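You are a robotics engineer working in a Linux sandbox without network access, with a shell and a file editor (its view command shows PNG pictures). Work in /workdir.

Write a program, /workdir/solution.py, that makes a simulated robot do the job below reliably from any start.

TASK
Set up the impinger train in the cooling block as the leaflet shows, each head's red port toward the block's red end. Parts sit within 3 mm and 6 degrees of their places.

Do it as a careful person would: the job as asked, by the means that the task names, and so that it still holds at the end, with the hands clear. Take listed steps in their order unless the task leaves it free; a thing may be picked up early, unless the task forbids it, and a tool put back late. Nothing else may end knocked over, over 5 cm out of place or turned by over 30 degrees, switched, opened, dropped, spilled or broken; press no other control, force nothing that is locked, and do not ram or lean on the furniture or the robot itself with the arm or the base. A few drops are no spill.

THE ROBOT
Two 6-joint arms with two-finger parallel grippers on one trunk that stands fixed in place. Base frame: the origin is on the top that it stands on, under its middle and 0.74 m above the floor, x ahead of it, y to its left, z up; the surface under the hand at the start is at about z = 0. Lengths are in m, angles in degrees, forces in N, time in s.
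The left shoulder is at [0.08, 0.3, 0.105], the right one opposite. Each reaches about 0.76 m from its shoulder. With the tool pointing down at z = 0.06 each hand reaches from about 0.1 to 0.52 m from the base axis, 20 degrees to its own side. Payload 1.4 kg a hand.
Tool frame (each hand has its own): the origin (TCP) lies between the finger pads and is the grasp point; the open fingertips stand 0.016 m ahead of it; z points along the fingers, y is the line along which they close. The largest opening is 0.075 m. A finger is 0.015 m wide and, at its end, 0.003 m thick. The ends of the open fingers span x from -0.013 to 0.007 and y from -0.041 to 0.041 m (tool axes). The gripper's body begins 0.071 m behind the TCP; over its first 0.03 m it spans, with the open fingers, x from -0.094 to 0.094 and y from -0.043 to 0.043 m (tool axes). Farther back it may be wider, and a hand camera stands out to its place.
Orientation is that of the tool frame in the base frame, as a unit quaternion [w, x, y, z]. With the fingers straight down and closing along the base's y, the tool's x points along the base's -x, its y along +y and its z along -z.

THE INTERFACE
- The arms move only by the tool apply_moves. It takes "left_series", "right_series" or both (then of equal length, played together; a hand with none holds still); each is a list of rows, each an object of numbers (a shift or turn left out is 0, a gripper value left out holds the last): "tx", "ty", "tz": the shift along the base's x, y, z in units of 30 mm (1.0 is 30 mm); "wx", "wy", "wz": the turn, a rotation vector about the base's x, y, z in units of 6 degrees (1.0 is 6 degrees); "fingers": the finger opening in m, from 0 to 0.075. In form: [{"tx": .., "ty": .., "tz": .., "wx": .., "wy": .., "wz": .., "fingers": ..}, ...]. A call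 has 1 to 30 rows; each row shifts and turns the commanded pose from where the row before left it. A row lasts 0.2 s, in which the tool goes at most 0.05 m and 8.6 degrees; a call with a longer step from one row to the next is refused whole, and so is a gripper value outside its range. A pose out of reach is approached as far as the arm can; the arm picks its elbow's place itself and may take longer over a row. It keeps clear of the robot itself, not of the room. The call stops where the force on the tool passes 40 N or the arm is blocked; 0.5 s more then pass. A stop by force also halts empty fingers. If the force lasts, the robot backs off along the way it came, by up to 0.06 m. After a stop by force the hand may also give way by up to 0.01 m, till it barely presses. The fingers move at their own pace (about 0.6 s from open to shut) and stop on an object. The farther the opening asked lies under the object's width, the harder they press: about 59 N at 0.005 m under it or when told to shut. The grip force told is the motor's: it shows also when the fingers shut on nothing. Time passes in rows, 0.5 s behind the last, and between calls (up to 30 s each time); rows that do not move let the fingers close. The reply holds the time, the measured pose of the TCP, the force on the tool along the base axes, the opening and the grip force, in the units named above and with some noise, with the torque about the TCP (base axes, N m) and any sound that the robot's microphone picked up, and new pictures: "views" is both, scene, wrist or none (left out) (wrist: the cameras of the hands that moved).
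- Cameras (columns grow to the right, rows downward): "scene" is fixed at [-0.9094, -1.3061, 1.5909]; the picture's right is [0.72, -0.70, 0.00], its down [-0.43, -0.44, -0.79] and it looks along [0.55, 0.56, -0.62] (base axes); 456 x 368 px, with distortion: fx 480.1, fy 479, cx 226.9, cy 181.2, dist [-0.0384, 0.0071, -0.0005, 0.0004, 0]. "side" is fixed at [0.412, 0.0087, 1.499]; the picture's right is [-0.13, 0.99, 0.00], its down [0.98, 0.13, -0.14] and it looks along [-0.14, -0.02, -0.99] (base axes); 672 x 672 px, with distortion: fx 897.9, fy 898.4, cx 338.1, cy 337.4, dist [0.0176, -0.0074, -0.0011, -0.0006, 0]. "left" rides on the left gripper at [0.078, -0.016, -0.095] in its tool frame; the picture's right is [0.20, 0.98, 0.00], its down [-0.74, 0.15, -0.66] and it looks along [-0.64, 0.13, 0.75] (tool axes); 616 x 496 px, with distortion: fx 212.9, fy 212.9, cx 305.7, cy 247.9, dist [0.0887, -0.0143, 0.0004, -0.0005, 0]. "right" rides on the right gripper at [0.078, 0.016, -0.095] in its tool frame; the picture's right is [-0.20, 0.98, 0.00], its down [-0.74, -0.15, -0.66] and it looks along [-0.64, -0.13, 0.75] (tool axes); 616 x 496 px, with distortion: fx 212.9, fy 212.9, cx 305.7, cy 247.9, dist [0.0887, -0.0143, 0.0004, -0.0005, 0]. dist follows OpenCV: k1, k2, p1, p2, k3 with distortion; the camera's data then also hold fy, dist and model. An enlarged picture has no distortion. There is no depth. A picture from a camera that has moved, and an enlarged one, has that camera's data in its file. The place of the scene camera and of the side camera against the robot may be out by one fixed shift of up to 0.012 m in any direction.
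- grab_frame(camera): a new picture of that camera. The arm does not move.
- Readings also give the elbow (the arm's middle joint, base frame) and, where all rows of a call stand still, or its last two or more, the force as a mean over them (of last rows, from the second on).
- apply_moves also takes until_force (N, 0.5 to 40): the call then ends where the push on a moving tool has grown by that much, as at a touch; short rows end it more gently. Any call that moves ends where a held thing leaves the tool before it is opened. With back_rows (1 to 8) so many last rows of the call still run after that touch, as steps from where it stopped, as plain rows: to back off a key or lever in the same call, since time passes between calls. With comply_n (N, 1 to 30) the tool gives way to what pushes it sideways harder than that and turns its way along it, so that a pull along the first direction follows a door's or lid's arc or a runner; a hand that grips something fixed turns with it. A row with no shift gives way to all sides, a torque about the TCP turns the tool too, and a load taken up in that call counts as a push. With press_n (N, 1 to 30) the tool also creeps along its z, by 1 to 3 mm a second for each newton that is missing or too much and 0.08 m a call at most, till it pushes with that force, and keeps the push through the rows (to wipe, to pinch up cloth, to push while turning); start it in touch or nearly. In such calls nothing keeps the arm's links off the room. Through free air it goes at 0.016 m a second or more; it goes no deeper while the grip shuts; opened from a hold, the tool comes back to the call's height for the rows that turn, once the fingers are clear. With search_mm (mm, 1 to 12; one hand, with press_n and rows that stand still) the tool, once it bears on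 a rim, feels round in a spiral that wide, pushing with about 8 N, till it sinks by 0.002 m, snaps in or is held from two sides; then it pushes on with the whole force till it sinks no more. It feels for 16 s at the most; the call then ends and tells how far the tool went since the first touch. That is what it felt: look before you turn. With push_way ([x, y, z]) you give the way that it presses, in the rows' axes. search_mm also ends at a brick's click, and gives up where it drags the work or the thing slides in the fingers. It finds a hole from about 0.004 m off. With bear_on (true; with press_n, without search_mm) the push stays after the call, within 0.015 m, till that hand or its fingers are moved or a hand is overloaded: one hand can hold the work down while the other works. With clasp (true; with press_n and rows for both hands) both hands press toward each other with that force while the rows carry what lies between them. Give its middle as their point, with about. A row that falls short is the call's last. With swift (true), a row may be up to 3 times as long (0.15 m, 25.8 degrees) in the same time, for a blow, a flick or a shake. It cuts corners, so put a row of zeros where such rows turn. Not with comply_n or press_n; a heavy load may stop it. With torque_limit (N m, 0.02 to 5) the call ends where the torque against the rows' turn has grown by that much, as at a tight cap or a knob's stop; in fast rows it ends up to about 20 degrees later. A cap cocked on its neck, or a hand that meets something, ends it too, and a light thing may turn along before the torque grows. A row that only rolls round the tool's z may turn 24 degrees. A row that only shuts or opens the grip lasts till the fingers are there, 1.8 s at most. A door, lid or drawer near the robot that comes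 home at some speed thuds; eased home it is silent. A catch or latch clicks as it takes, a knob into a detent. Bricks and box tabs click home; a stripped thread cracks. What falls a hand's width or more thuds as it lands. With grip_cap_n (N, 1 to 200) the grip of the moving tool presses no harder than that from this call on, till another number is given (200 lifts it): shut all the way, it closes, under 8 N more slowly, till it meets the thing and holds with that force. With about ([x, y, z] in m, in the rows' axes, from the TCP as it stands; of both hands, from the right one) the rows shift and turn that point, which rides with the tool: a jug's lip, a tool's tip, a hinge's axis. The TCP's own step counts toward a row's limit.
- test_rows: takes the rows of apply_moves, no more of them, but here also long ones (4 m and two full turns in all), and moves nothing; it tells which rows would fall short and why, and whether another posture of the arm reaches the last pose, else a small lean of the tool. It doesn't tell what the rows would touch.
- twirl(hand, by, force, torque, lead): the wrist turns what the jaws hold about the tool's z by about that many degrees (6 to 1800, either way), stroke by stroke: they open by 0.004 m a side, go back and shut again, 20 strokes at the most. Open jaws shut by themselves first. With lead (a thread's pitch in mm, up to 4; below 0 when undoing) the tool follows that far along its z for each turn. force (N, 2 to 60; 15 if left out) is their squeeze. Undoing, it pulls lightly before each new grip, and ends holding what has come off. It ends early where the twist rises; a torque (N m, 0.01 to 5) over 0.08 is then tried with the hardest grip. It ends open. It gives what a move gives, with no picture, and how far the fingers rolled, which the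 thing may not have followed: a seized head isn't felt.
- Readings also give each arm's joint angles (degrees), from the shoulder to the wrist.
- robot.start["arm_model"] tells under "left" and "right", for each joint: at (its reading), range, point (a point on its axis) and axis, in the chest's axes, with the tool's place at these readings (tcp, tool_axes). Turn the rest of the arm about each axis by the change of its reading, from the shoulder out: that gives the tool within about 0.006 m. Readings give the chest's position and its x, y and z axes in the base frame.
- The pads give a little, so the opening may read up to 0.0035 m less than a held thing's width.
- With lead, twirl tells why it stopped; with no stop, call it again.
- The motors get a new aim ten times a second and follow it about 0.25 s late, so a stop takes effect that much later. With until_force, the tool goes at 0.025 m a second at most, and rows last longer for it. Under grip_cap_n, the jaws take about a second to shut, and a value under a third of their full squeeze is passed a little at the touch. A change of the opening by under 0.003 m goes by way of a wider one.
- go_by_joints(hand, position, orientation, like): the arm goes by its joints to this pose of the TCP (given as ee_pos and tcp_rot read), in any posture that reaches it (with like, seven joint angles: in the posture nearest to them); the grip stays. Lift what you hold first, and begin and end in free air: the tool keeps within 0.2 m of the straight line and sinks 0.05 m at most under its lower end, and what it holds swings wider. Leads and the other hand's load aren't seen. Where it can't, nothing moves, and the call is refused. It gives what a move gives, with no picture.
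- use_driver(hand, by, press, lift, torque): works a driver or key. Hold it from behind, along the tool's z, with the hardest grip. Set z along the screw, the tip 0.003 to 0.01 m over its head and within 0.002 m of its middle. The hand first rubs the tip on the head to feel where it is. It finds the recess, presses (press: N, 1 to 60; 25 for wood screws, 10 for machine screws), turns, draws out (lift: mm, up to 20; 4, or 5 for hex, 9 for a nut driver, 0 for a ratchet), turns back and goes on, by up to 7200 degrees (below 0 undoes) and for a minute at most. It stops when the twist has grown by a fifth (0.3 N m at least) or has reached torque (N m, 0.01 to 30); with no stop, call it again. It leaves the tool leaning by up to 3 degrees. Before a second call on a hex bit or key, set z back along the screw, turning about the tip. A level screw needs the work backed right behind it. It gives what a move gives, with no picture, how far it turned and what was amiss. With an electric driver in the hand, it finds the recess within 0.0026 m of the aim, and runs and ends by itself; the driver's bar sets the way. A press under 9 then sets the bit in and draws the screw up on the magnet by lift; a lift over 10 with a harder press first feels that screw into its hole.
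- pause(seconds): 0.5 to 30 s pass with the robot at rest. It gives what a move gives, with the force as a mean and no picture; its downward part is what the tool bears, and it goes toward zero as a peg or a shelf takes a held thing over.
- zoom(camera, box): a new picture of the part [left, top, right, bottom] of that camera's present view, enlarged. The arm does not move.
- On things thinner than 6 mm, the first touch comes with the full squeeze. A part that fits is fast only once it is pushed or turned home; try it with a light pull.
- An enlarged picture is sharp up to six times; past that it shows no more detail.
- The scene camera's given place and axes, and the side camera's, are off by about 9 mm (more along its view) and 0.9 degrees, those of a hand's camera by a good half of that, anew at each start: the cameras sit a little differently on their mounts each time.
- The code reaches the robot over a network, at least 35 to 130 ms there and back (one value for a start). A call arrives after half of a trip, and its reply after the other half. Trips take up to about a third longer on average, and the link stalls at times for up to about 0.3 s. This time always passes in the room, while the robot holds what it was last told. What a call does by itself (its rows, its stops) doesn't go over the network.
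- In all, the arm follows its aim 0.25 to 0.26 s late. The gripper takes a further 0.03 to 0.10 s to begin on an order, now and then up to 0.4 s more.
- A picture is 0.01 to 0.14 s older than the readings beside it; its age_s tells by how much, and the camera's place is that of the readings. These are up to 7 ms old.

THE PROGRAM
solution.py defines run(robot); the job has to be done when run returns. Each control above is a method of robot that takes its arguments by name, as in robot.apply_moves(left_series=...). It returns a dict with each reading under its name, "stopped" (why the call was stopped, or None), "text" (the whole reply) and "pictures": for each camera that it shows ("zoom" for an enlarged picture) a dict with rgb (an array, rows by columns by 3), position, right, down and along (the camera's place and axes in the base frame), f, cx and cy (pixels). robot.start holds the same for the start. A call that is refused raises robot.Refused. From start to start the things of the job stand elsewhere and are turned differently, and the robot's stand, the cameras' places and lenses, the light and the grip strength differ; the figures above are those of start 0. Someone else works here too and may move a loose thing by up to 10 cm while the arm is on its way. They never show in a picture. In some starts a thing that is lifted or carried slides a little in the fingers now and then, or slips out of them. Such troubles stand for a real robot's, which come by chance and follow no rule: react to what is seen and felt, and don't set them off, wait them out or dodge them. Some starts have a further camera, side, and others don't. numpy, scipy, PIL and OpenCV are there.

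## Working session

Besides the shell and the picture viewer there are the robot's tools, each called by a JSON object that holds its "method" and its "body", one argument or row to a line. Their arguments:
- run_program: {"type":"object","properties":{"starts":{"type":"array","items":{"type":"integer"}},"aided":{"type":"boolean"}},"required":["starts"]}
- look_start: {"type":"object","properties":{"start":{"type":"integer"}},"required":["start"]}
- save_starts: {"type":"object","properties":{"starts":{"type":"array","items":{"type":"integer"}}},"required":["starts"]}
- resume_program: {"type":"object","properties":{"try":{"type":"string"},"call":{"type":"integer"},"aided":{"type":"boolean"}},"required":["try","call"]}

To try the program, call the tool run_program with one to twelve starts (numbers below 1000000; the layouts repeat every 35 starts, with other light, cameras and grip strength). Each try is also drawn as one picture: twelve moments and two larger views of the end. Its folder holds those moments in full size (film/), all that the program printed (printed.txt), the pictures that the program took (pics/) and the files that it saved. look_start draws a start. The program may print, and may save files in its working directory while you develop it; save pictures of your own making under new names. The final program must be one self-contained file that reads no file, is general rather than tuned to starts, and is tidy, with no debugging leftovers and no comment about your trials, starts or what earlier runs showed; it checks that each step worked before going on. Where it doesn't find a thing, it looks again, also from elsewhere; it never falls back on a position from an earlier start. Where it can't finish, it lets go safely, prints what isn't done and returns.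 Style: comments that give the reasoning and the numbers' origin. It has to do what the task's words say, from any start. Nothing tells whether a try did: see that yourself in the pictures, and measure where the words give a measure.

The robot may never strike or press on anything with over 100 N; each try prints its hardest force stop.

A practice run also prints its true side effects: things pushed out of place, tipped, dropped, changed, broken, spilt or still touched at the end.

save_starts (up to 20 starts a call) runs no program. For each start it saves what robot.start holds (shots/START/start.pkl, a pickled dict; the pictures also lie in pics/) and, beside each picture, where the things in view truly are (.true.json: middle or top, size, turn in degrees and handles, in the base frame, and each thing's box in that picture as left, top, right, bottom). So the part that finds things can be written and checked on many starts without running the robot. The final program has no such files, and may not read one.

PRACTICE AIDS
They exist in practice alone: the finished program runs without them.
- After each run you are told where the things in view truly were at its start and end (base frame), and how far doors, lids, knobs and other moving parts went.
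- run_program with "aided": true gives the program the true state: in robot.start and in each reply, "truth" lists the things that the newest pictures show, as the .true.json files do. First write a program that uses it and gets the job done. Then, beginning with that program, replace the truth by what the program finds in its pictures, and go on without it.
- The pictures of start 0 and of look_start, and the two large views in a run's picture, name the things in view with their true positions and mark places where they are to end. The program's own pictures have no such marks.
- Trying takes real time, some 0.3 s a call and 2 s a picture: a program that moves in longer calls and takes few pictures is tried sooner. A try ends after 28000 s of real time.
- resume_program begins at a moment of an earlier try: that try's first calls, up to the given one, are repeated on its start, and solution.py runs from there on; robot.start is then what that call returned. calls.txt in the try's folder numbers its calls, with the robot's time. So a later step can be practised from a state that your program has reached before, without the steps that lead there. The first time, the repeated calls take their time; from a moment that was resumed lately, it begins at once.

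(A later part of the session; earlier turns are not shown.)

```bash
cd /workdir && cat src/10_geom.py src/20_shape.py
```

```text
import collections
import functools
import itertools

import cv2
import numpy as np
from scipy.optimize import least_squares
from scipy.sparse.csgraph import dijkstra
from scipy.spatial.distance import cdist
from scipy.spatial.transform import Rotation

MM = 0.001
DEG = np.pi / 180
EX, EY, EZ = np.eye(3)


# ---------------------------------------------------------------------------
# Poses (4 x 4 matrices)
# ---------------------------------------------------------------------------

def norm(v):
    return np.sqrt(np.sum(np.square(v), axis=-1))


def unit(v):
    v = np.asarray(v, float)
    return v / np.maximum(norm(v), 1e-12)[..., None]


def rot(vector):
    """Rotation matrix of a rotation vector."""
    return cv2.Rodrigues(np.asarray(vector, float))[0]


def rotvec(matrix):
    return Rotation.from_matrix(matrix).as_rotvec()


def axis_rot(axis, angle):
    """Rotations about base axis 0, 1 or 2, for one angle or an array of them."""
    angle = np.asarray(angle, float)
    i, j = (axis + 1) % 3, (axis + 2) % 3
    m = np.zeros(angle.shape + (3, 3))
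    m[..., axis, axis] = 1
    m[..., i, i] = m[..., j, j] = np.cos(angle)
    m[..., j, i] = np.sin(angle)
    m[..., i, j] = -m[..., j, i]
    return m


def pose(rotation=np.eye(3), position=(0, 0, 0)):
    rotation, position = np.asarray(rotation, float), np.asarray(position, float)
    t = np.zeros(np.broadcast_shapes(rotation.shape[:-2], position.shape[:-1]) + (4, 4))
    t[..., :3, :3], t[..., :3, 3], t[..., 3, 3] = rotation, position, 1
    return t


def inverse(t):
    back = np.swapaxes(t[..., :3, :3], -1, -2)
    return pose(back, -(back @ t[..., :3, 3:])[..., 0])


def apply(t, points):
    return np.asarray(points, float) @ t[:3, :3].T + t[:3, 3]


def shifted(t, by):
    return pose(t[..., :3, :3], t[..., :3, 3] + by)


def nudged(t, step):
    """Pose after a shift (first three) and a turn about its own origin (last three), in outer axes."""
    return pose(rot(step[3:]) @ t[:3, :3], t[:3, 3] + step[:3])


def gap(a, b):
    """The step that nudged() needs to get from pose a to pose b."""
    return np.r_[b[:3, 3] - a[:3, 3], rotvec(b[:3, :3] @ a[:3, :3].T)]


def angle_between(a, b):
    return np.arccos(np.clip(np.sum(unit(a) * unit(b), axis=-1), -1, 1))


def wrap(angle):
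    return (angle + np.pi) % (2 * np.pi) - np.pi


def skew(v):
    return np.array([[0, -v[2], v[1]], [v[2], 0, -v[0]], [-v[1], v[0], 0]])


# ---------------------------------------------------------------------------
# Arm kinematics
# ---------------------------------------------------------------------------

class Chain:
    """One arm in closed form. The link lengths are those of robot.start["arm_model"].

    Joints, counted alike for both arms: yaw, shoulder, elbow, wrist pitch,
    wrist swing (0 in the arm's plane) and roll.
    """
    SHOULDER_OUT, UPPER, FORE, FORE_UP, WRIST = 0.02, 0.264, 0.245, 0.06, 0.074
    HAND = np.array([0.044, 0, 0.1663])  # from the crossing of the last two axes to the TCP, tool axes
    DOWN = np.diag([-1.0, 1, -1])

    def __init__(self, side, start):
        model = start["arm_model"][side]
        self.foot = np.r_[model["point"][0][:2], round(start["chest position"][2], 3)]
        self.sign = np.array([-1, 1, 1, 1, 1, 1] if side == "left" else [1, 1, 1, 1, -1, -1])
        ends = np.array([self.from_reading(r) for r in np.transpose(model["range"])])
        self.low, self.high = ends.min(0), ends.max(0)

    def from_reading(self, degrees):
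        return (np.array(degrees)[[0, 1, 3, 4, 5, 6]] - [0, 0, 0, 0, 90, 0]) * self.sign * DEG

    def links(self, q):
        """Frames of the six links, each with its origin on its joint, and of the tool: (..., 7, 4, 4)."""
        q = np.asarray(q, float)
        r1 = axis_rot(2, q[..., 0])
        r2 = r1 @ axis_rot(1, q[..., 1])
        r3 = r2 @ axis_rot(1, q[..., 2] - np.pi / 2)
        r4 = r3 @ axis_rot(1, q[..., 3] - np.pi / 2)
        r5 = r4 @ axis_rot(0, q[..., 4])
        r6 = r5 @ axis_rot(2, q[..., 5])
        tool = r6 @ self.DOWN
        p2 = self.foot + r1[..., 0] * self.SHOULDER_OUT
        p3 = p2 + r2[..., 2] * self.UPPER
        p4 = p3 + r3 @ np.array([self.FORE, 0, self.FORE_UP])
        p5 = p4 - r4[..., 2] * self.WRIST
        return pose(np.stack([r1, r2, r3, r4, r5, r6, tool], -3),
                    np.stack([self.foot + 0 * p2, p2, p3, p4, p5, p5, p5 + tool @ self.HAND], -2))

    def tool(self, q):
        return self.links(q)[..., 6, :, :]

    def axes(self, links):
        return links[np.arange(6), :3, [2, 1, 1, 1, 0, 2]]

    def jacobian(self, q, point=None):
        links = self.links(q)
        axes = self.axes(links)
        point = links[6, :3, 3] if point is None else point
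        return np.r_[np.cross(axes, point - links[:6, :3, 3]).T, axes.T]

    def solve(self, tool):
        """Joints for tool poses, and how far (rad) the tightest joint is from its end; below 0 is out of reach."""
        r, p = tool[..., :3, :3], tool[..., :3, 3]
        wrist = p - r @ self.HAND - self.foot
        yaw = np.arctan2(wrist[..., 1], wrist[..., 0])
        m = axis_rot(2, -yaw) @ r @ self.DOWN
        swing = -np.arcsin(np.clip(m[..., 1, 2], -1, 1))
        pitch = np.arctan2(m[..., 0, 2], m[..., 2, 2])
        roll = np.arctan2(m[..., 1, 0], m[..., 1, 1])
        out = norm(wrist[..., :2]) - self.SHOULDER_OUT + self.WRIST * np.sin(pitch)
        up = wrist[..., 2] + self.WRIST * np.cos(pitch)
        fore = np.hypot(self.FORE, self.FORE_UP)
        cosine = (out ** 2 + up ** 2 - self.UPPER ** 2 - fore ** 2) / (2 * self.UPPER * fore)
        bend = np.arccos(np.clip(cosine, -1, 1))
        shoulder = np.arctan2(out, up) - np.arctan2(fore * np.sin(bend), self.UPPER + fore * np.cos(bend))
        elbow = bend + np.arctan2(self.FORE_UP, self.FORE)
        q = np.stack([yaw, shoulder, elbow, wrap(pitch + np.pi - shoulder - elbow), swing, roll], -1)
        room = np.minimum(q - self.low, self.high - q).min(-1)
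        # A stretched elbow, a wrist over the yaw axis and a wrist swung square to the arm are singular.
        room = np.minimum(room, bend - 15 * DEG - np.maximum(cosine - 1, 0))
        room = np.minimum(room, (norm(wrist[..., :2]) - 0.07) * 5)
        return q, np.minimum(room, 80 * DEG - np.abs(swing))


# ---------------------------------------------------------------------------
# Shapes: boxes and cones serve for seeing, for hiding and for keeping clear
# ---------------------------------------------------------------------------

ANY, WHITE, DARK, SLATE, RED, BLUE, GREEN, YELLOW, ORANGE, WOOD = range(10)


def frame_along(z):
    """Some rotation whose third axis is z."""
    z = unit(z)
    x = unit(np.cross(EY if abs(z[1]) < 0.9 else EX, z))
    return np.c_[x, np.cross(z, x), z]


class Shape:
    """A rigid thing. It is described in mm and kept in m.

    An edge point is a row: place, tangent, the normals of its two faces, the
    way out of the coloured side, and that side's colour.
    """

    def __init__(self, spacing=1.5):
        self.spacing, self.rounded = spacing * MM, 0
        self.boxes, self.cones, self.edges, self.outlines, self.paint = [], [], [], [], []

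    def steps(self, length, least=1):
        count = max(least, int(np.ceil(length / self.spacing - 0.01)))
        return (np.arange(count)[:, None] + 0.5) / count

    def add_edges(self, *columns, colour):
        rows = np.concatenate(np.broadcast_arrays(*columns), axis=1)
        self.edges.append(np.c_[rows, np.full(len(rows), colour)])

    def line(self, a, b, face_a, face_b, out, colour):
        self.add_edges(a + (b - a) * self.steps(norm(b - a)), unit(b - a), face_a, face_b, out, colour=colour)

    def box(self, middle, size, colour=None, turn=np.eye(3), rounded=0):
        """A box; with a colour, its edges are looked for. Rounded edges show a little farther in."""
        middle, half = np.multiply(middle, MM), np.multiply(size, MM / 2)
        self.boxes.append((pose(turn, middle), half))
        if colour is None:
            return self
        self.rounded = max(self.rounded, 0.3 * rounded * MM)
        inner = half - 0.3 * rounded * MM
        for k, s, t in itertools.product(range(3), (-1, 1), (-1, 1)):
            i, j = (k + 1) % 3, (k + 2) % 3
            a, b = turn[:, i] * s, turn[:, j] * t
            centre, reach = middle + a * inner[i] + b * inner[j], turn[:, k] * (half[k] - rounded * MM)
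            self.line(centre - reach, centre + reach, a, b, a + b, colour)
        return self

    def cone(self, a, b, radius_a, radius_b, colour=None):
        """A cut cone from a to b; with a colour, its two outlines are looked for."""
        a, b = np.multiply(a, MM), np.multiply(b, MM)
        length, radius, widening = norm(b - a), radius_a * MM, (radius_b - radius_a) * MM
        self.cones.append((pose(frame_along(b - a), a), np.array([length, radius, widening / length])))
        if colour is not None:
            t = self.steps(length)
            self.outlines.append(np.c_[a + (b - a) * t, unit(b - a) + 0 * t, radius + widening * t,
                                       widening / length + 0 * t, colour + 0 * t])
        return self

    def turned(self, low, high, radius_low, radius_high, colour, rims=""):
        """A cone about the z axis, with a sharp rim at its "low" and/or "high" end."""
        self.cone(EZ * low, EZ * high, radius_low, radius_high, colour)
        slope = (radius_high - radius_low) / (high - low)
        if "low" in rims:
            self.ring(EZ * low, radius_low, colour, face=-EZ, slope=slope)
        if "high" in rims:
            self.ring(EZ * high, radius_high, colour, slope=slope)
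        return self

    def ring(self, middle, radius, colour, face=EZ, slope=None, inside=True):
        """A circle round the z direction: drawn on a face, round a wall (no face), or a rim between both."""
        t = 2 * np.pi * self.steps(2 * np.pi * radius * MM, 8)
        out, along = np.cos(t) * EX + np.sin(t) * EY, np.cos(t) * EY - np.sin(t) * EX
        side = 1 if inside else -1
        if face is None:
            faces = out, out, EZ * side
        elif slope is None:
            faces = face, face, out * side
        else:
            wall = unit(out - EZ * slope)
            faces = face, wall, face + wall
        self.add_edges(np.multiply(middle, MM) + out * radius * MM, along, *faces, colour=colour)
        return self

    def stripe(self, middle, half_a, half_b, colour):
        """A painted rectangle that faces the way of half_a x half_b."""
        middle, a, b = np.multiply([middle, half_a, half_b], MM)
        face = unit(np.cross(a, b))
        for out, reach in ((a, b), (-a, b), (b, a), (-b, a)):
            self.line(middle + out - reach, middle + out + reach, face, face, unit(out), colour)
        return self.dabs((middle + np.linspace(-0.7, 0.7, 4)[:, None] * a) / MM, colour, face)

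    def dabs(self, places, colour, face=(0, 0, 0), skin=0):
        """Places that must show this colour from the side of their face, or from any side without one.

        With a skin, the colour is on a wall of that radius round the z axis.
        """
        self.paint += [np.r_[np.multiply(place, MM), face, skin * MM, colour] for place in places]
        return self

    def painted(self, eye):
        """The dabs for an eye (or many eyes) in the shape's frame: place, colour, facing."""
        sight = unit(eye[..., None, :] - self.paint[:, :3])
        facing = np.sum(sight * self.paint[:, 3:6], -1) >= 0.25 * norm(self.paint[:, 3:6])
        return self.paint[:, :3] + unit(sight * [1, 1, 0]) * self.paint[:, 6:7], self.paint[:, 7].astype(int), facing

    def done(self):
        self.edges = np.concatenate(self.edges) if self.edges else np.zeros((0, 16))
        self.outlines = np.concatenate(self.outlines) if self.outlines else np.zeros((0, 9))
        self.paint = np.reshape(self.paint, (-1, 8))
        self.box_frames = inverse(np.reshape([b[0] for b in self.boxes], (-1, 4, 4)))
        self.box_halves = np.reshape([b[1] for b in self.boxes], (-1, 1, 3))
        self.cone_frames = inverse(np.reshape([c[0] for c in self.cones], (-1, 4, 4)))
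        self.cone_sizes = np.reshape([c[1] for c in self.cones], (-1, 3)).T[..., None]
        self.corners = self.hull_points()
        self.low, self.high = self.corners.min(0), self.corners.max(0)
        self.middle = (self.low + self.high) / 2
        self.radius = norm(self.corners - self.middle).max()
        return self

    def balls(self):
        """The shape as something that is carried: its corners some millimetres apart, and balls along its rods."""
        apart = np.triu(cdist(self.corners, self.corners) < 2.5 * MM, 1)
        keep = np.ones(len(apart), bool)
        for k in range(len(apart)):
            keep &= ~(apart[k] & keep[k])
        rods = [np.r_[apply(frame, EZ * z), r] for frame, (length, r, _) in self.cones
                for z in np.arange(r, length - r, max(r, 5 * MM))]
        return np.r_[np.c_[self.corners[keep], np.zeros(keep.sum())], np.reshape(rods, (-1, 4))]

    def hull_points(self):
        signs = np.array(list(itertools.product((-1, 1), repeat=3)))
        t = np.arange(12)[:, None] * np.pi / 6
        circle = np.cos(t) * EX + np.sin(t) * EY
        return np.concatenate([apply(frame, signs * half) for frame, half in self.boxes]
                              + [apply(frame, np.r_[circle * r, circle * (r + slope * length) + EZ * length])
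                                 for frame, (length, r, slope) in self.cones])

    def contour(self, eye, every=1):
        """Edge points for an eye (or many eyes) in the shape's frame: place, tangent, way out, colour, facing."""
        eye = eye[..., None, :]
        e, o = self.edges[::every], self.outlines[::every]
        sight = unit(eye - e[:, :3])
        facing = np.maximum(np.sum(sight * e[:, 6:9], -1), np.sum(sight * e[:, 9:12], -1)) > 0.12
        parts = [np.broadcast_arrays(e[:, :3], e[:, 3:6], e[:, 12:15], sight)[:3] + (facing,)]
        centre, axis, radius, slope = o[:, :3], o[:, 3:6], o[:, 6:7], o[:, 7:8]
        height = np.sum((eye - centre) * axis, -1, keepdims=True)
        across = eye - centre - height * axis
        cosine = (radius + slope * height) / np.maximum(norm(across), 1e-9)[..., None]
        across, sine = unit(across), np.sqrt(np.maximum(1 - cosine ** 2, 0))
        sideways = np.cross(axis, across) * sine
        for out in (across * cosine + sideways, across * cosine - sideways):
            parts.append((centre + radius * out, axis + slope * out, out, sine[..., 0] > 0.3))
        place, tangent, out = (np.concatenate([p[k] for p in parts], -2) for k in range(3))
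        colour = np.r_[e[:, 15], o[:, 8], o[:, 8]].astype(int)
        return place, tangent, out, colour, np.concatenate([p[3] for p in parts], -1)

    @staticmethod
    def into(frames, points):
        return points @ np.swapaxes(frames[:, :3, :3], 1, 2) + frames[:, None, :3, 3]

    def hides(self, eye, points, grow):
        """Which sight lines from the points to the eye pass through the shape, grown by so much."""
        hidden = np.zeros(len(points), bool)
        if self.boxes:
            p = self.into(self.box_frames, points)
            d = self.into(self.box_frames, eye[None]) - p + 1e-12
            a, b = (-self.box_halves - grow - p) / d, (self.box_halves + grow - p) / d
            hidden |= (np.maximum(np.minimum(a, b).max(-1), 0) < np.minimum(np.maximum(a, b).min(-1), 1)).any(0)
        if self.cones:
            p = self.into(self.cone_frames, points)
            d = self.into(self.cone_frames, eye[None]) - p + 1e-12
            length, radius, slope = self.cone_sizes
            a, b = (-grow - p[..., 2]) / d[..., 2], (length + grow - p[..., 2]) / d[..., 2]
            first, last = np.maximum(np.minimum(a, b), 0), np.minimum(np.maximum(a, b), 1)
            r, dr = radius + grow + slope * p[..., 2], slope * d[..., 2]
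            square = d[..., 0] ** 2 + d[..., 1] ** 2 - dr ** 2 + 1e-18
            linear = p[..., 0] * d[..., 0] + p[..., 1] * d[..., 1] - r * dr
            constant = p[..., 0] ** 2 + p[..., 1] ** 2 - r ** 2
            t = np.stack([first, last, np.clip(-linear / square, first, last)])
            hidden |= ((((square * t + 2 * linear) * t).min(0) + constant < 0) & (first < last)).any(0)
        return hidden

    def distance(self, points):
        """Distance of points from the surface, below 0 inside."""
        found = []
        if self.boxes:
            over = np.abs(self.into(self.box_frames, points)) - self.box_halves
            found.append(norm(np.maximum(over, 0)) + np.minimum(over.max(-1), 0))
        if self.cones:
            p = self.into(self.cone_frames, points)
            length, radius, slope = self.cone_sizes
            a = np.hypot(p[..., 0], p[..., 1]) - radius - slope * np.clip(p[..., 2], 0, length)
            b = np.abs(p[..., 2] - length / 2) - length / 2
            found.append(np.hypot(np.maximum(a, 0), np.maximum(b, 0)) + np.minimum(np.maximum(a, b), 0))
        return np.concatenate(found).min(0)


class Body:
    """A thing of some kind at a place."""

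    def __init__(self, kind, place):
        self.kind, self.shape, self.pose = kind, kind.shape, place

    @property
    def middle(self):
        return apply(self.pose, self.shape.middle)

    @property
    def corners(self):
        return apply(self.pose, self.shape.corners)

    def at(self, place):
        return Body(self.kind, place)

    def distance(self, points):
        return self.shape.distance(apply(inverse(self.pose), points))


def hidden(eye, points, bodies, grow):
    """Which points are hidden from the eye by any of the bodies."""
    result = np.zeros(len(points), bool)
    if not len(points):
        return result
    sight = points - eye
    length = norm(sight)
    for body in bodies:
        to_middle = body.middle - eye
        along = np.clip(sight @ to_middle / length, 0, length)
        near = ~result & (norm(to_middle - sight * (along / length)[:, None]) < body.shape.radius + abs(grow))
        if near.any():
            back = inverse(body.pose)
            result[near] = body.shape.hides(apply(back, eye), apply(back, points[near]), grow)
    return result
```

```bash
cd /workdir && cat src/30_things.py src/35_body.py
```

```text
# ---------------------------------------------------------------------------
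# The kit. Sizes (mm) are measured from enlarged pictures of its parts.
# ---------------------------------------------------------------------------

WELLS = (105, 35, -35, -105)  # along the block, from its red end
WELL_FLOOR, BOTTLE_TALL = 6, 105
HEAD_SEAT = 21  # from a head's top face to the underside of its flange
PORT, PORT_DEEP = 10.5, 12  # a port's distance from the head's axis, and its depth
LEG = 35 - PORT  # a bridge reaches from one head's port to the next one's


def block_shape():
    """Origin under its middle, x toward the red end."""
    shape = Shape(3).box([0, 0, 20], [300, 60, 40], ANY).box([0, 0, 3], [344, 24, 6])
    for x in WELLS:
        shape.ring([x, 0, 40], 17.7, ANY)
    shape.dabs([[140, 0, 40]], RED).dabs([[-140, 0, 40]], BLUE)
    return shape.stripe([140, 0, 40], [0, 26, 0], [-6, 0, 0], RED).stripe([-140, 0, 40], [0, 26, 0], [-6, 0, 0], BLUE)


def stand_shape():
    shape = Shape(4).box([0, 0, 3], [240, 72, 6], SLATE).box([0, 0, 94], [240, 46, 4], SLATE)
    for x in (-118, 118):
        shape.box([x, 0, 49], [4, 46, 86], SLATE)
    for x in (-87, -29, 29, 87):
        shape.ring([x, 0, 96], 13, SLATE, inside=False)
    return shape.dabs([[x, y, 96] for y in (0, -16, 16) for x in (58, -58, 0, 110, -110)], SLATE)


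def rack_shape():
    """The dark bar with holes for the small fittings."""
    shape = Shape(4).box([0, 0, 10], [330, 44, 20], DARK)
    return shape.dabs([[x, y, 20] for y in (-12, 12) for x in (75, -75, 0, 155, -155)], DARK)


def leaflet_shape():
    """An A3 board that leans back by 28 degrees on its prop. Origin in the middle of its foot."""
    lean = axis_rot(1, 28 * DEG)
    shape = Shape(6).box(lean @ [2, 0, 148.5] + [0, 0, 3], [4, 420, 297], WHITE, lean)
    shape.box([125, 0, 45], [136, 340, 90]).box([40, 0, 18], [36, 340, 36])
    return shape.dabs([lean @ [0, y, z] for z in (30, 150, 280) for y in (100, -100, 195, -195)], WHITE)


def bottle_shape(colour):
    """Origin in the middle of its bottom."""
    shape = Shape(2).turned(0, 42, 16, 16, ANY, "low").turned(42, 93, 16.15, 16.15, colour)
    shape.turned(93, BOTTLE_TALL, 16, 16, ANY, "high").ring(EZ * BOTTLE_TALL, 13.8, ANY)
    shape.ring(EZ * 42, 16.15, colour, None, inside=False).ring(EZ * 93, 16.15, colour, None)
    return shape.dabs([EZ * z for z in (68, 56, 80, 48, 87)], colour, skin=16.2)


def head_shape():
    """Origin in the middle of its top face, x toward the red port."""
    shape = Shape().box([0, 0, -8.5], [42, 21, 17], WHITE).turned(-HEAD_SEAT, -17, 18, 18, WHITE, "low high")
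    shape.turned(-28.3, -HEAD_SEAT, 12.6, 12.6, WHITE).turned(-32, -28.3, 10.5, 12.6, WHITE, "low")
    shape.turned(-98.5, -32, 2.9, 2.9, WHITE).turned(-107, -98.5, 1.1, 2.9, WHITE, "low")
    shape.dabs([EZ * z for z in (-70, -24, -95, -45, -82, -57)], WHITE)
    for x, colour in ((PORT, RED), (-PORT, BLUE)):
        shape.ring([x, 0, 0], 9.5, colour).ring([x, 0, 0], 5.85, colour, inside=False)
        shape.dabs([[x + 7.7 * np.cos(a), 7.7 * np.sin(a), 0] for a in np.arange(6) * np.pi / 3], colour, EZ)
        for side in (1, -1):
            shape.stripe([x, side * 10.5, -12.6], [-side * 8, 0, 0], [0, 0, 0.5], colour)
    return shape


def bridge_shape():
    """Origin between the ends of its legs."""
    shape = Shape(1).box([0, 0, 40], [24, 13, 13], GREEN, rounded=1)
    bend = np.linspace(0, np.pi / 2, 5)
    for side in (1, -1):
        run = [[side * LEG, 0, 1.5]] + [[side * (LEG - 11 + 11 * np.cos(a)), 0, 29 + 11 * np.sin(a)] for a in bend]
        shape.cone([side * LEG, 0, 0], run[0], 3, 4, ANY).ring([side * LEG, 0, 0], 3, ANY, -EZ, 0.67)
        for a, b in zip(run, run[1:]):
            shape.cone(a, b, 4, 4, ANY)
    return shape.dabs([[x, 0, 40] for x in (0, -8, 8)], GREEN)


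def spigot(colour):
    return Shape(1).turned(0, 1.6, 2.8, 4, colour, "low").turned(1.6, PORT_DEEP, 4, 4, colour)


def nozzle_shape():
    shape = spigot(RED).turned(PORT_DEEP, 29, 7.5, 7.5, RED, "low").turned(29, 42.5, 7.5, 11, RED, "high")
    return shape.dabs([EZ * z for z in (24, 33, 15, 7)], RED)


def nipple_shape():
    shape = spigot(BLUE).turned(PORT_DEEP, 25, 8, 8, BLUE, "low high")
    shape.turned(25, 37, 3.9, 3.9, BLUE).turned(37, 42, 3.9, 2.85, BLUE, "high")
    return shape.dabs([EZ * z for z in (19, 27, 13, 7, 35)], BLUE)


def turns(step, upto=360):
    return axis_rot(2, np.arange(0, upto, step) * DEG)


def attitudes(step, tilts=(0,), rolls=(0,), upto=360):
    """Rotations: rolled about the own axis, tipped over by a tilt, and turned on the bench in steps (degrees)."""
    return np.concatenate([turns(step, upto) @ axis_rot(0, tilt * DEG) @ axis_rot(2, roll * DEG)
                           for tilt in tilts for roll in rolls])


def finger_back(z):
    """A finger is a wedge: its front is straight at x = 6.5 mm, and this is its back."""
    return np.interp(z, [-52, -46, -36, -20, 0, 16], [-94, -70, -53, -37, -19, -5.5])


FINGER_FACE = np.array([[x, 0, z] for z in np.arange(17.5, -50, -2) for x in np.arange(8, finger_back(z) - 3, -2)]) * MM


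def grips(centre, closing, width, leans, depths, cost=0.0):
    """Grips that close along one line of a part: (tool pose in the part's frame, width, cost) each.

    The tool leans round that line; at lean 0 it points down the part. A depth
    is how far (mm) ahead of the TCP, toward the fingertips, the line lies.
    """
    closing = unit(closing)
    ahead = -EZ if abs(closing[2]) < 0.5 else EY
    upright = np.c_[np.cross(closing, ahead), closing, ahead]
    return [(pose(upright @ axis_rot(1, -lean * DEG), np.multiply(centre, MM)) @ pose(position=-EZ * depth * MM),
             width * MM, cost + (depth / 10) ** 2) for lean in leans for depth in depths]


class Kind:
    """One sort of thing: its shape, the turns that leave it the same, how it may rest and how it may be held."""

    def __init__(self, name, shape, alike, rests, holds=(), steady=(), fine=6, crisp=0.65, twins=(), patch_widths=(1, 1)):
        self.name, self.shape, self.alike = name, shape.done(), pose(alike)
        self.rests, self.steady = self.on_bench(rests), self.on_bench(steady)
        holds = [hold for hold in holds if self.pads_bear(*hold[:2])]
        self.grips, self.widths, self.grip_costs = (np.array([hold[k] for hold in holds]) for k in range(3))
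        self.fine = fine * MM  # the step in which pictures are searched for it
        self.crisp = crisp  # the share of its edges that a picture usually shows
        self.colour, self.patch_widths = int(self.shape.paint[0, 7]), patch_widths
        self.twins = [pose(), *twins]  # poses that are easily taken for each other

    def pads_bear(self, tool, width):
        """Whether nothing wider than the place of the grip comes between the fingers, or within 1.5 mm of that."""
        aside = EY * (width / 2 + 0.6 * MM)
        return self.shape.distance(apply(tool, np.r_[FINGER_FACE + aside, FINGER_FACE - aside])).min() > 0

    def on_bench(self, groups):
        rotations = np.concatenate([np.zeros((0, 3, 3)), *groups])
        return pose(rotations, -(rotations @ self.shape.corners.T)[:, 2].min(1)[:, None] * EZ)


class Step:
    """One step of the leaflet. The train is the block followed by the parts that are set up so far."""

    def __init__(self, kind, mouths, sunk, enters, clears):
        self.kind = kind
        self.mouths = [(k, np.multiply(place, MM)) for k, place in mouths]  # which member of the train, and where on it
        self.sunk = sunk * MM  # how far the seated part's origin is under the mouth
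        self.enters, self.clears = enters * MM, clears * MM  # heights over the seat where the close fit begins, and where it is out

    def hosts(self, train):
        return [train[k] for k, _ in self.mouths]

    def openings(self, train):
        return np.array([apply(train[k].pose, place) for k, place in self.mouths])

    def seat(self, train):
        """The part's pose when seated: upright like the block, and along it or along its two mouths."""
        mouths, axes = self.openings(train), train[0].pose[:3, :3]
        along = (mouths[0] - mouths[-1]) @ axes + 1e-9 * EX
        return pose(axes @ axis_rot(2, np.arctan2(along[1], along[0])), mouths.mean(0) - axes[:, 2] * self.sunk)


def end_for_end(middle):
    return pose(axis_rot(0, np.pi), EZ * 2 * middle * MM)


ROUND, TWOFOLD, ONE_WAY = turns(15), turns(180), turns(360)
LEANS, ALL_ROUND = range(-90, 91, 15), range(-180, 180, 15)

BLOCK = Kind("cooling block", block_shape(), ONE_WAY, [turns(3)], fine=5)
STAND = Kind("head stand", stand_shape(), TWOFOLD, [turns(3, 180)])
RACK = Kind("fittings rack", rack_shape(), TWOFOLD, [turns(2.5, 180)])
LEAFLET = Kind("leaflet", leaflet_shape(), ONE_WAY, [axis_rot(2, np.arange(-45, 46, 3) * DEG)], fine=10)
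BLUE_BOTTLE, YELLOW_BOTTLE, ORANGE_BOTTLE = BOTTLES = [
    Kind(name + " bottle", bottle_shape(colour), ROUND, [attitudes(360), attitudes(8, [90])],
         grips([0, 0, 90], EY, 32, LEANS, [2, 7]), [attitudes(360)], fine=2, crisp=0.68, twins=[end_for_end(67.5)])
    for name, colour in (("blue", BLUE), ("yellow", YELLOW), ("orange", ORANGE))]
# A head lies on its flange, alone or with its tip or its top edge down, or it leans on something.
HEAD = Kind("head", head_shape(), ONE_WAY,
            [attitudes(8, [77, 90, 104, 117, 132], [-30, 0, 30, 90]), attitudes(15, [180], upto=180)],
            [hold for side in (1, -1) for hold in grips([0, 0, -8.5], EX * side, 42, ALL_ROUND, [4, 9])
             + grips([0, 0, -6], EY * side, 21, LEANS, [9], 0.3) + grips([0, 0, -19], EY * side, 36, ALL_ROUND, [8], 0.8)]
            + [hold for turn in ROUND for z in (-43, -54, -66, -79, -92)
               for hold in grips([0, 0, z], turn[0], 6, range(30, 151, 15), [9], -z / 50)],
            [attitudes(30, [90])], fine=2.5, crisp=0.83, twins=pose(turns(30)[1:]), patch_widths=(10 * MM, 45 * MM))
BRIDGE = Kind("bridge", bridge_shape(), TWOFOLD, [attitudes(8, [0, 180], upto=180), attitudes(8, [20, 86])],
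              grips([0, 0, 40], EY, 13, LEANS, [4, 9]) + grips([0, 0, 24], EX, 2 * LEG + 8, LEANS, [12, 14.5], 1)
              + [hold for side in (1, -1) for hold in grips([0, 0, 40], EZ * side, 13, range(-30, 31, 15), [11.5], 1)],
              [attitudes(30, upto=180), attitudes(30, [86])], fine=1.8, crisp=0.62)
NOZZLE = Kind("nozzle", nozzle_shape(), ROUND, [attitudes(360, [0, 180]), attitudes(10, [83])],
              grips([0, 0, 19], EY, 15, ALL_ROUND, [8, 11, 13]) + grips([0, 0, 42], EY, 22, ALL_ROUND, [6, 10], 0.8),
              [attitudes(360), attitudes(30, [83])], fine=1.5, crisp=0.7)
NIPPLE = Kind("nipple", nipple_shape(), ROUND, [attitudes(360), attitudes(10, [90])],
              grips([0, 0, 18.5], EY, 16, ALL_ROUND, [7, 10, 13]) + grips([0, 0, 33], EY, 7.8, LEANS, [9, 12], 0.2),
              [attitudes(360), attitudes(30, [90])], fine=1.5,
              twins=[end_for_end(18.5)])
# The leaflet's steps in their order: bottles from the red end, heads, bridges, inlet and outlet.
STEPS = ([Step(kind, [(0, [x, 0, 40])], 40 - WELL_FLOOR, 34, 34) for kind, x in zip([BLUE_BOTTLE, *BOTTLES], WELLS)]
         + [Step(HEAD, [(k, [0, 0, BOTTLE_TALL])], -HEAD_SEAT, 11, 86) for k in (1, 2, 3, 4)]
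         + [Step(BRIDGE, [(k, [-PORT, 0, 0]), (k + 1, [PORT, 0, 0])], *[PORT_DEEP] * 3) for k in (5, 6, 7)]
         + [Step(NOZZLE, [(5, [PORT, 0, 0])], *[PORT_DEEP] * 3), Step(NIPPLE, [(8, [-PORT, 0, 0])], *[PORT_DEEP] * 3)])
PARTS = [step.kind for step in STEPS]


# ---------------------------------------------------------------------------
# The robot's own bulk, as balls (x, y, z, radius). Sizes (mm) are measured from pictures of it.
# ---------------------------------------------------------------------------

WIDE_OPEN = 75 * MM


def beads(a, b, radius, count):
    return np.c_[np.linspace(a, b, count), np.full(count, radius)] * MM


def finger_balls():
    """The finger on the tool's +y side when shut, with its carrier."""
    rows = []
    for z in (14.5, 12, 9, 5.5, 1.5, -3, -8.5, -15, -24, -36, -52, -72):
        half = np.interp(z, [-55, -45, -13, 0, 16], [25, 21.7, 8, 5.5, 2.8]) / 2
        rows.append(beads([6.5 - half, half, z], [finger_back(z) + half, half, z], half * 1.08, 5))
    return np.concatenate(rows)


def finger_outline():
    """What a hand's camera sees of its open fingers."""
    shape = Shape(1).box([0, 0, 0], [0.01] * 3)
    corners = np.array([[-50.7, 2.15, -36], [-18.7, 0, 0], [-5.05, 0, 16], [6, 0, 16],
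                        [6, 2.8, 16], [6.3, 5.45, 0], [6.6, 7.95, -13], [6.6, 21.7, -45]]) * MM + EY * WIDE_OPEN / 2
    for side in (1, -1):
        run = corners * [1, side, 1]
        for a, b, out in zip(run, run[1:], [-EY * side] * 3 + [EZ] + [EY * side] * 3):
            shape.line(a, b, EX, EX, out, DARK)
    return shape.dabs([[0, 0, 0]], DARK)


FINGER = finger_balls()
FINGERS = Kind("fingers", finger_outline(), ONE_WAY, [])
PALM = np.concatenate([beads([-83, y, -75], [-4, y, -75], 15, 5) for y in (-34, -11, 11, 34)]
                      + [beads([-82, 0, -97], [-82, 0, -97], 17, 1), beads([-44, 0, -105], [-44, 0, -166], 33, 3),
                         beads([-5, 0, -120], [62, 0, -117], 14, 4)])
CAMERA_CASE = beads([89, -18, -107], [89, 18, -107], 19, 2)  # of the left hand, of the right hand
LINKS = [beads([0, 0, -80], [12, 0, 0], 50, 3),
         np.r_[beads([0, 0, 45], [0, 0, 215], 42, 5), beads([0, 0, 264], [0, 0, 264], 55, 1)],
         np.r_[beads([40, 0, 45], [40, 0, 45], 55, 1), beads([90, 0, 60], [245, 0, 60], 42, 5)],
         beads([35, 0, -30], [40, 0, -74], 42, 2)]
MAST = Kind("mast", Shape().turned(0, 50, 48, 48, None).turned(50, 100, 40, 34, None)
            .cone([0, 0, 70], [-330, 0, 620], 22, 22).cone([-330, 0, 620], [-330, 0, 900], 25, 25)
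            .cone([-330, 0, 900], [-170, 0, 930], 30, 45).dabs([[0, 0, 0]], DARK), ONE_WAY, [])
FOOT_PLATE = Kind("foot plate", Shape().box([0, 0, 2.5], [76, 200, 5]).dabs([[0, 0, 0]], DARK), ONE_WAY, [])


def jaw_balls(opening):
    """Both fingers at one opening or at many."""
    one = FINGER + np.asarray(opening)[..., None, None] * [0, 0.5, 0, 0]
    return np.concatenate([one, one * [1, -1, 1, 1]], -2)


def placed(frames, balls):
    """Balls carried into one frame or many."""
    centres = balls[..., :3] @ np.swapaxes(frames[..., :3, :3], -1, -2) + frames[..., None, :3, 3]
    return np.concatenate([centres, np.broadcast_to(balls[..., 3:], centres.shape[:-1] + (1,))], -1)
```

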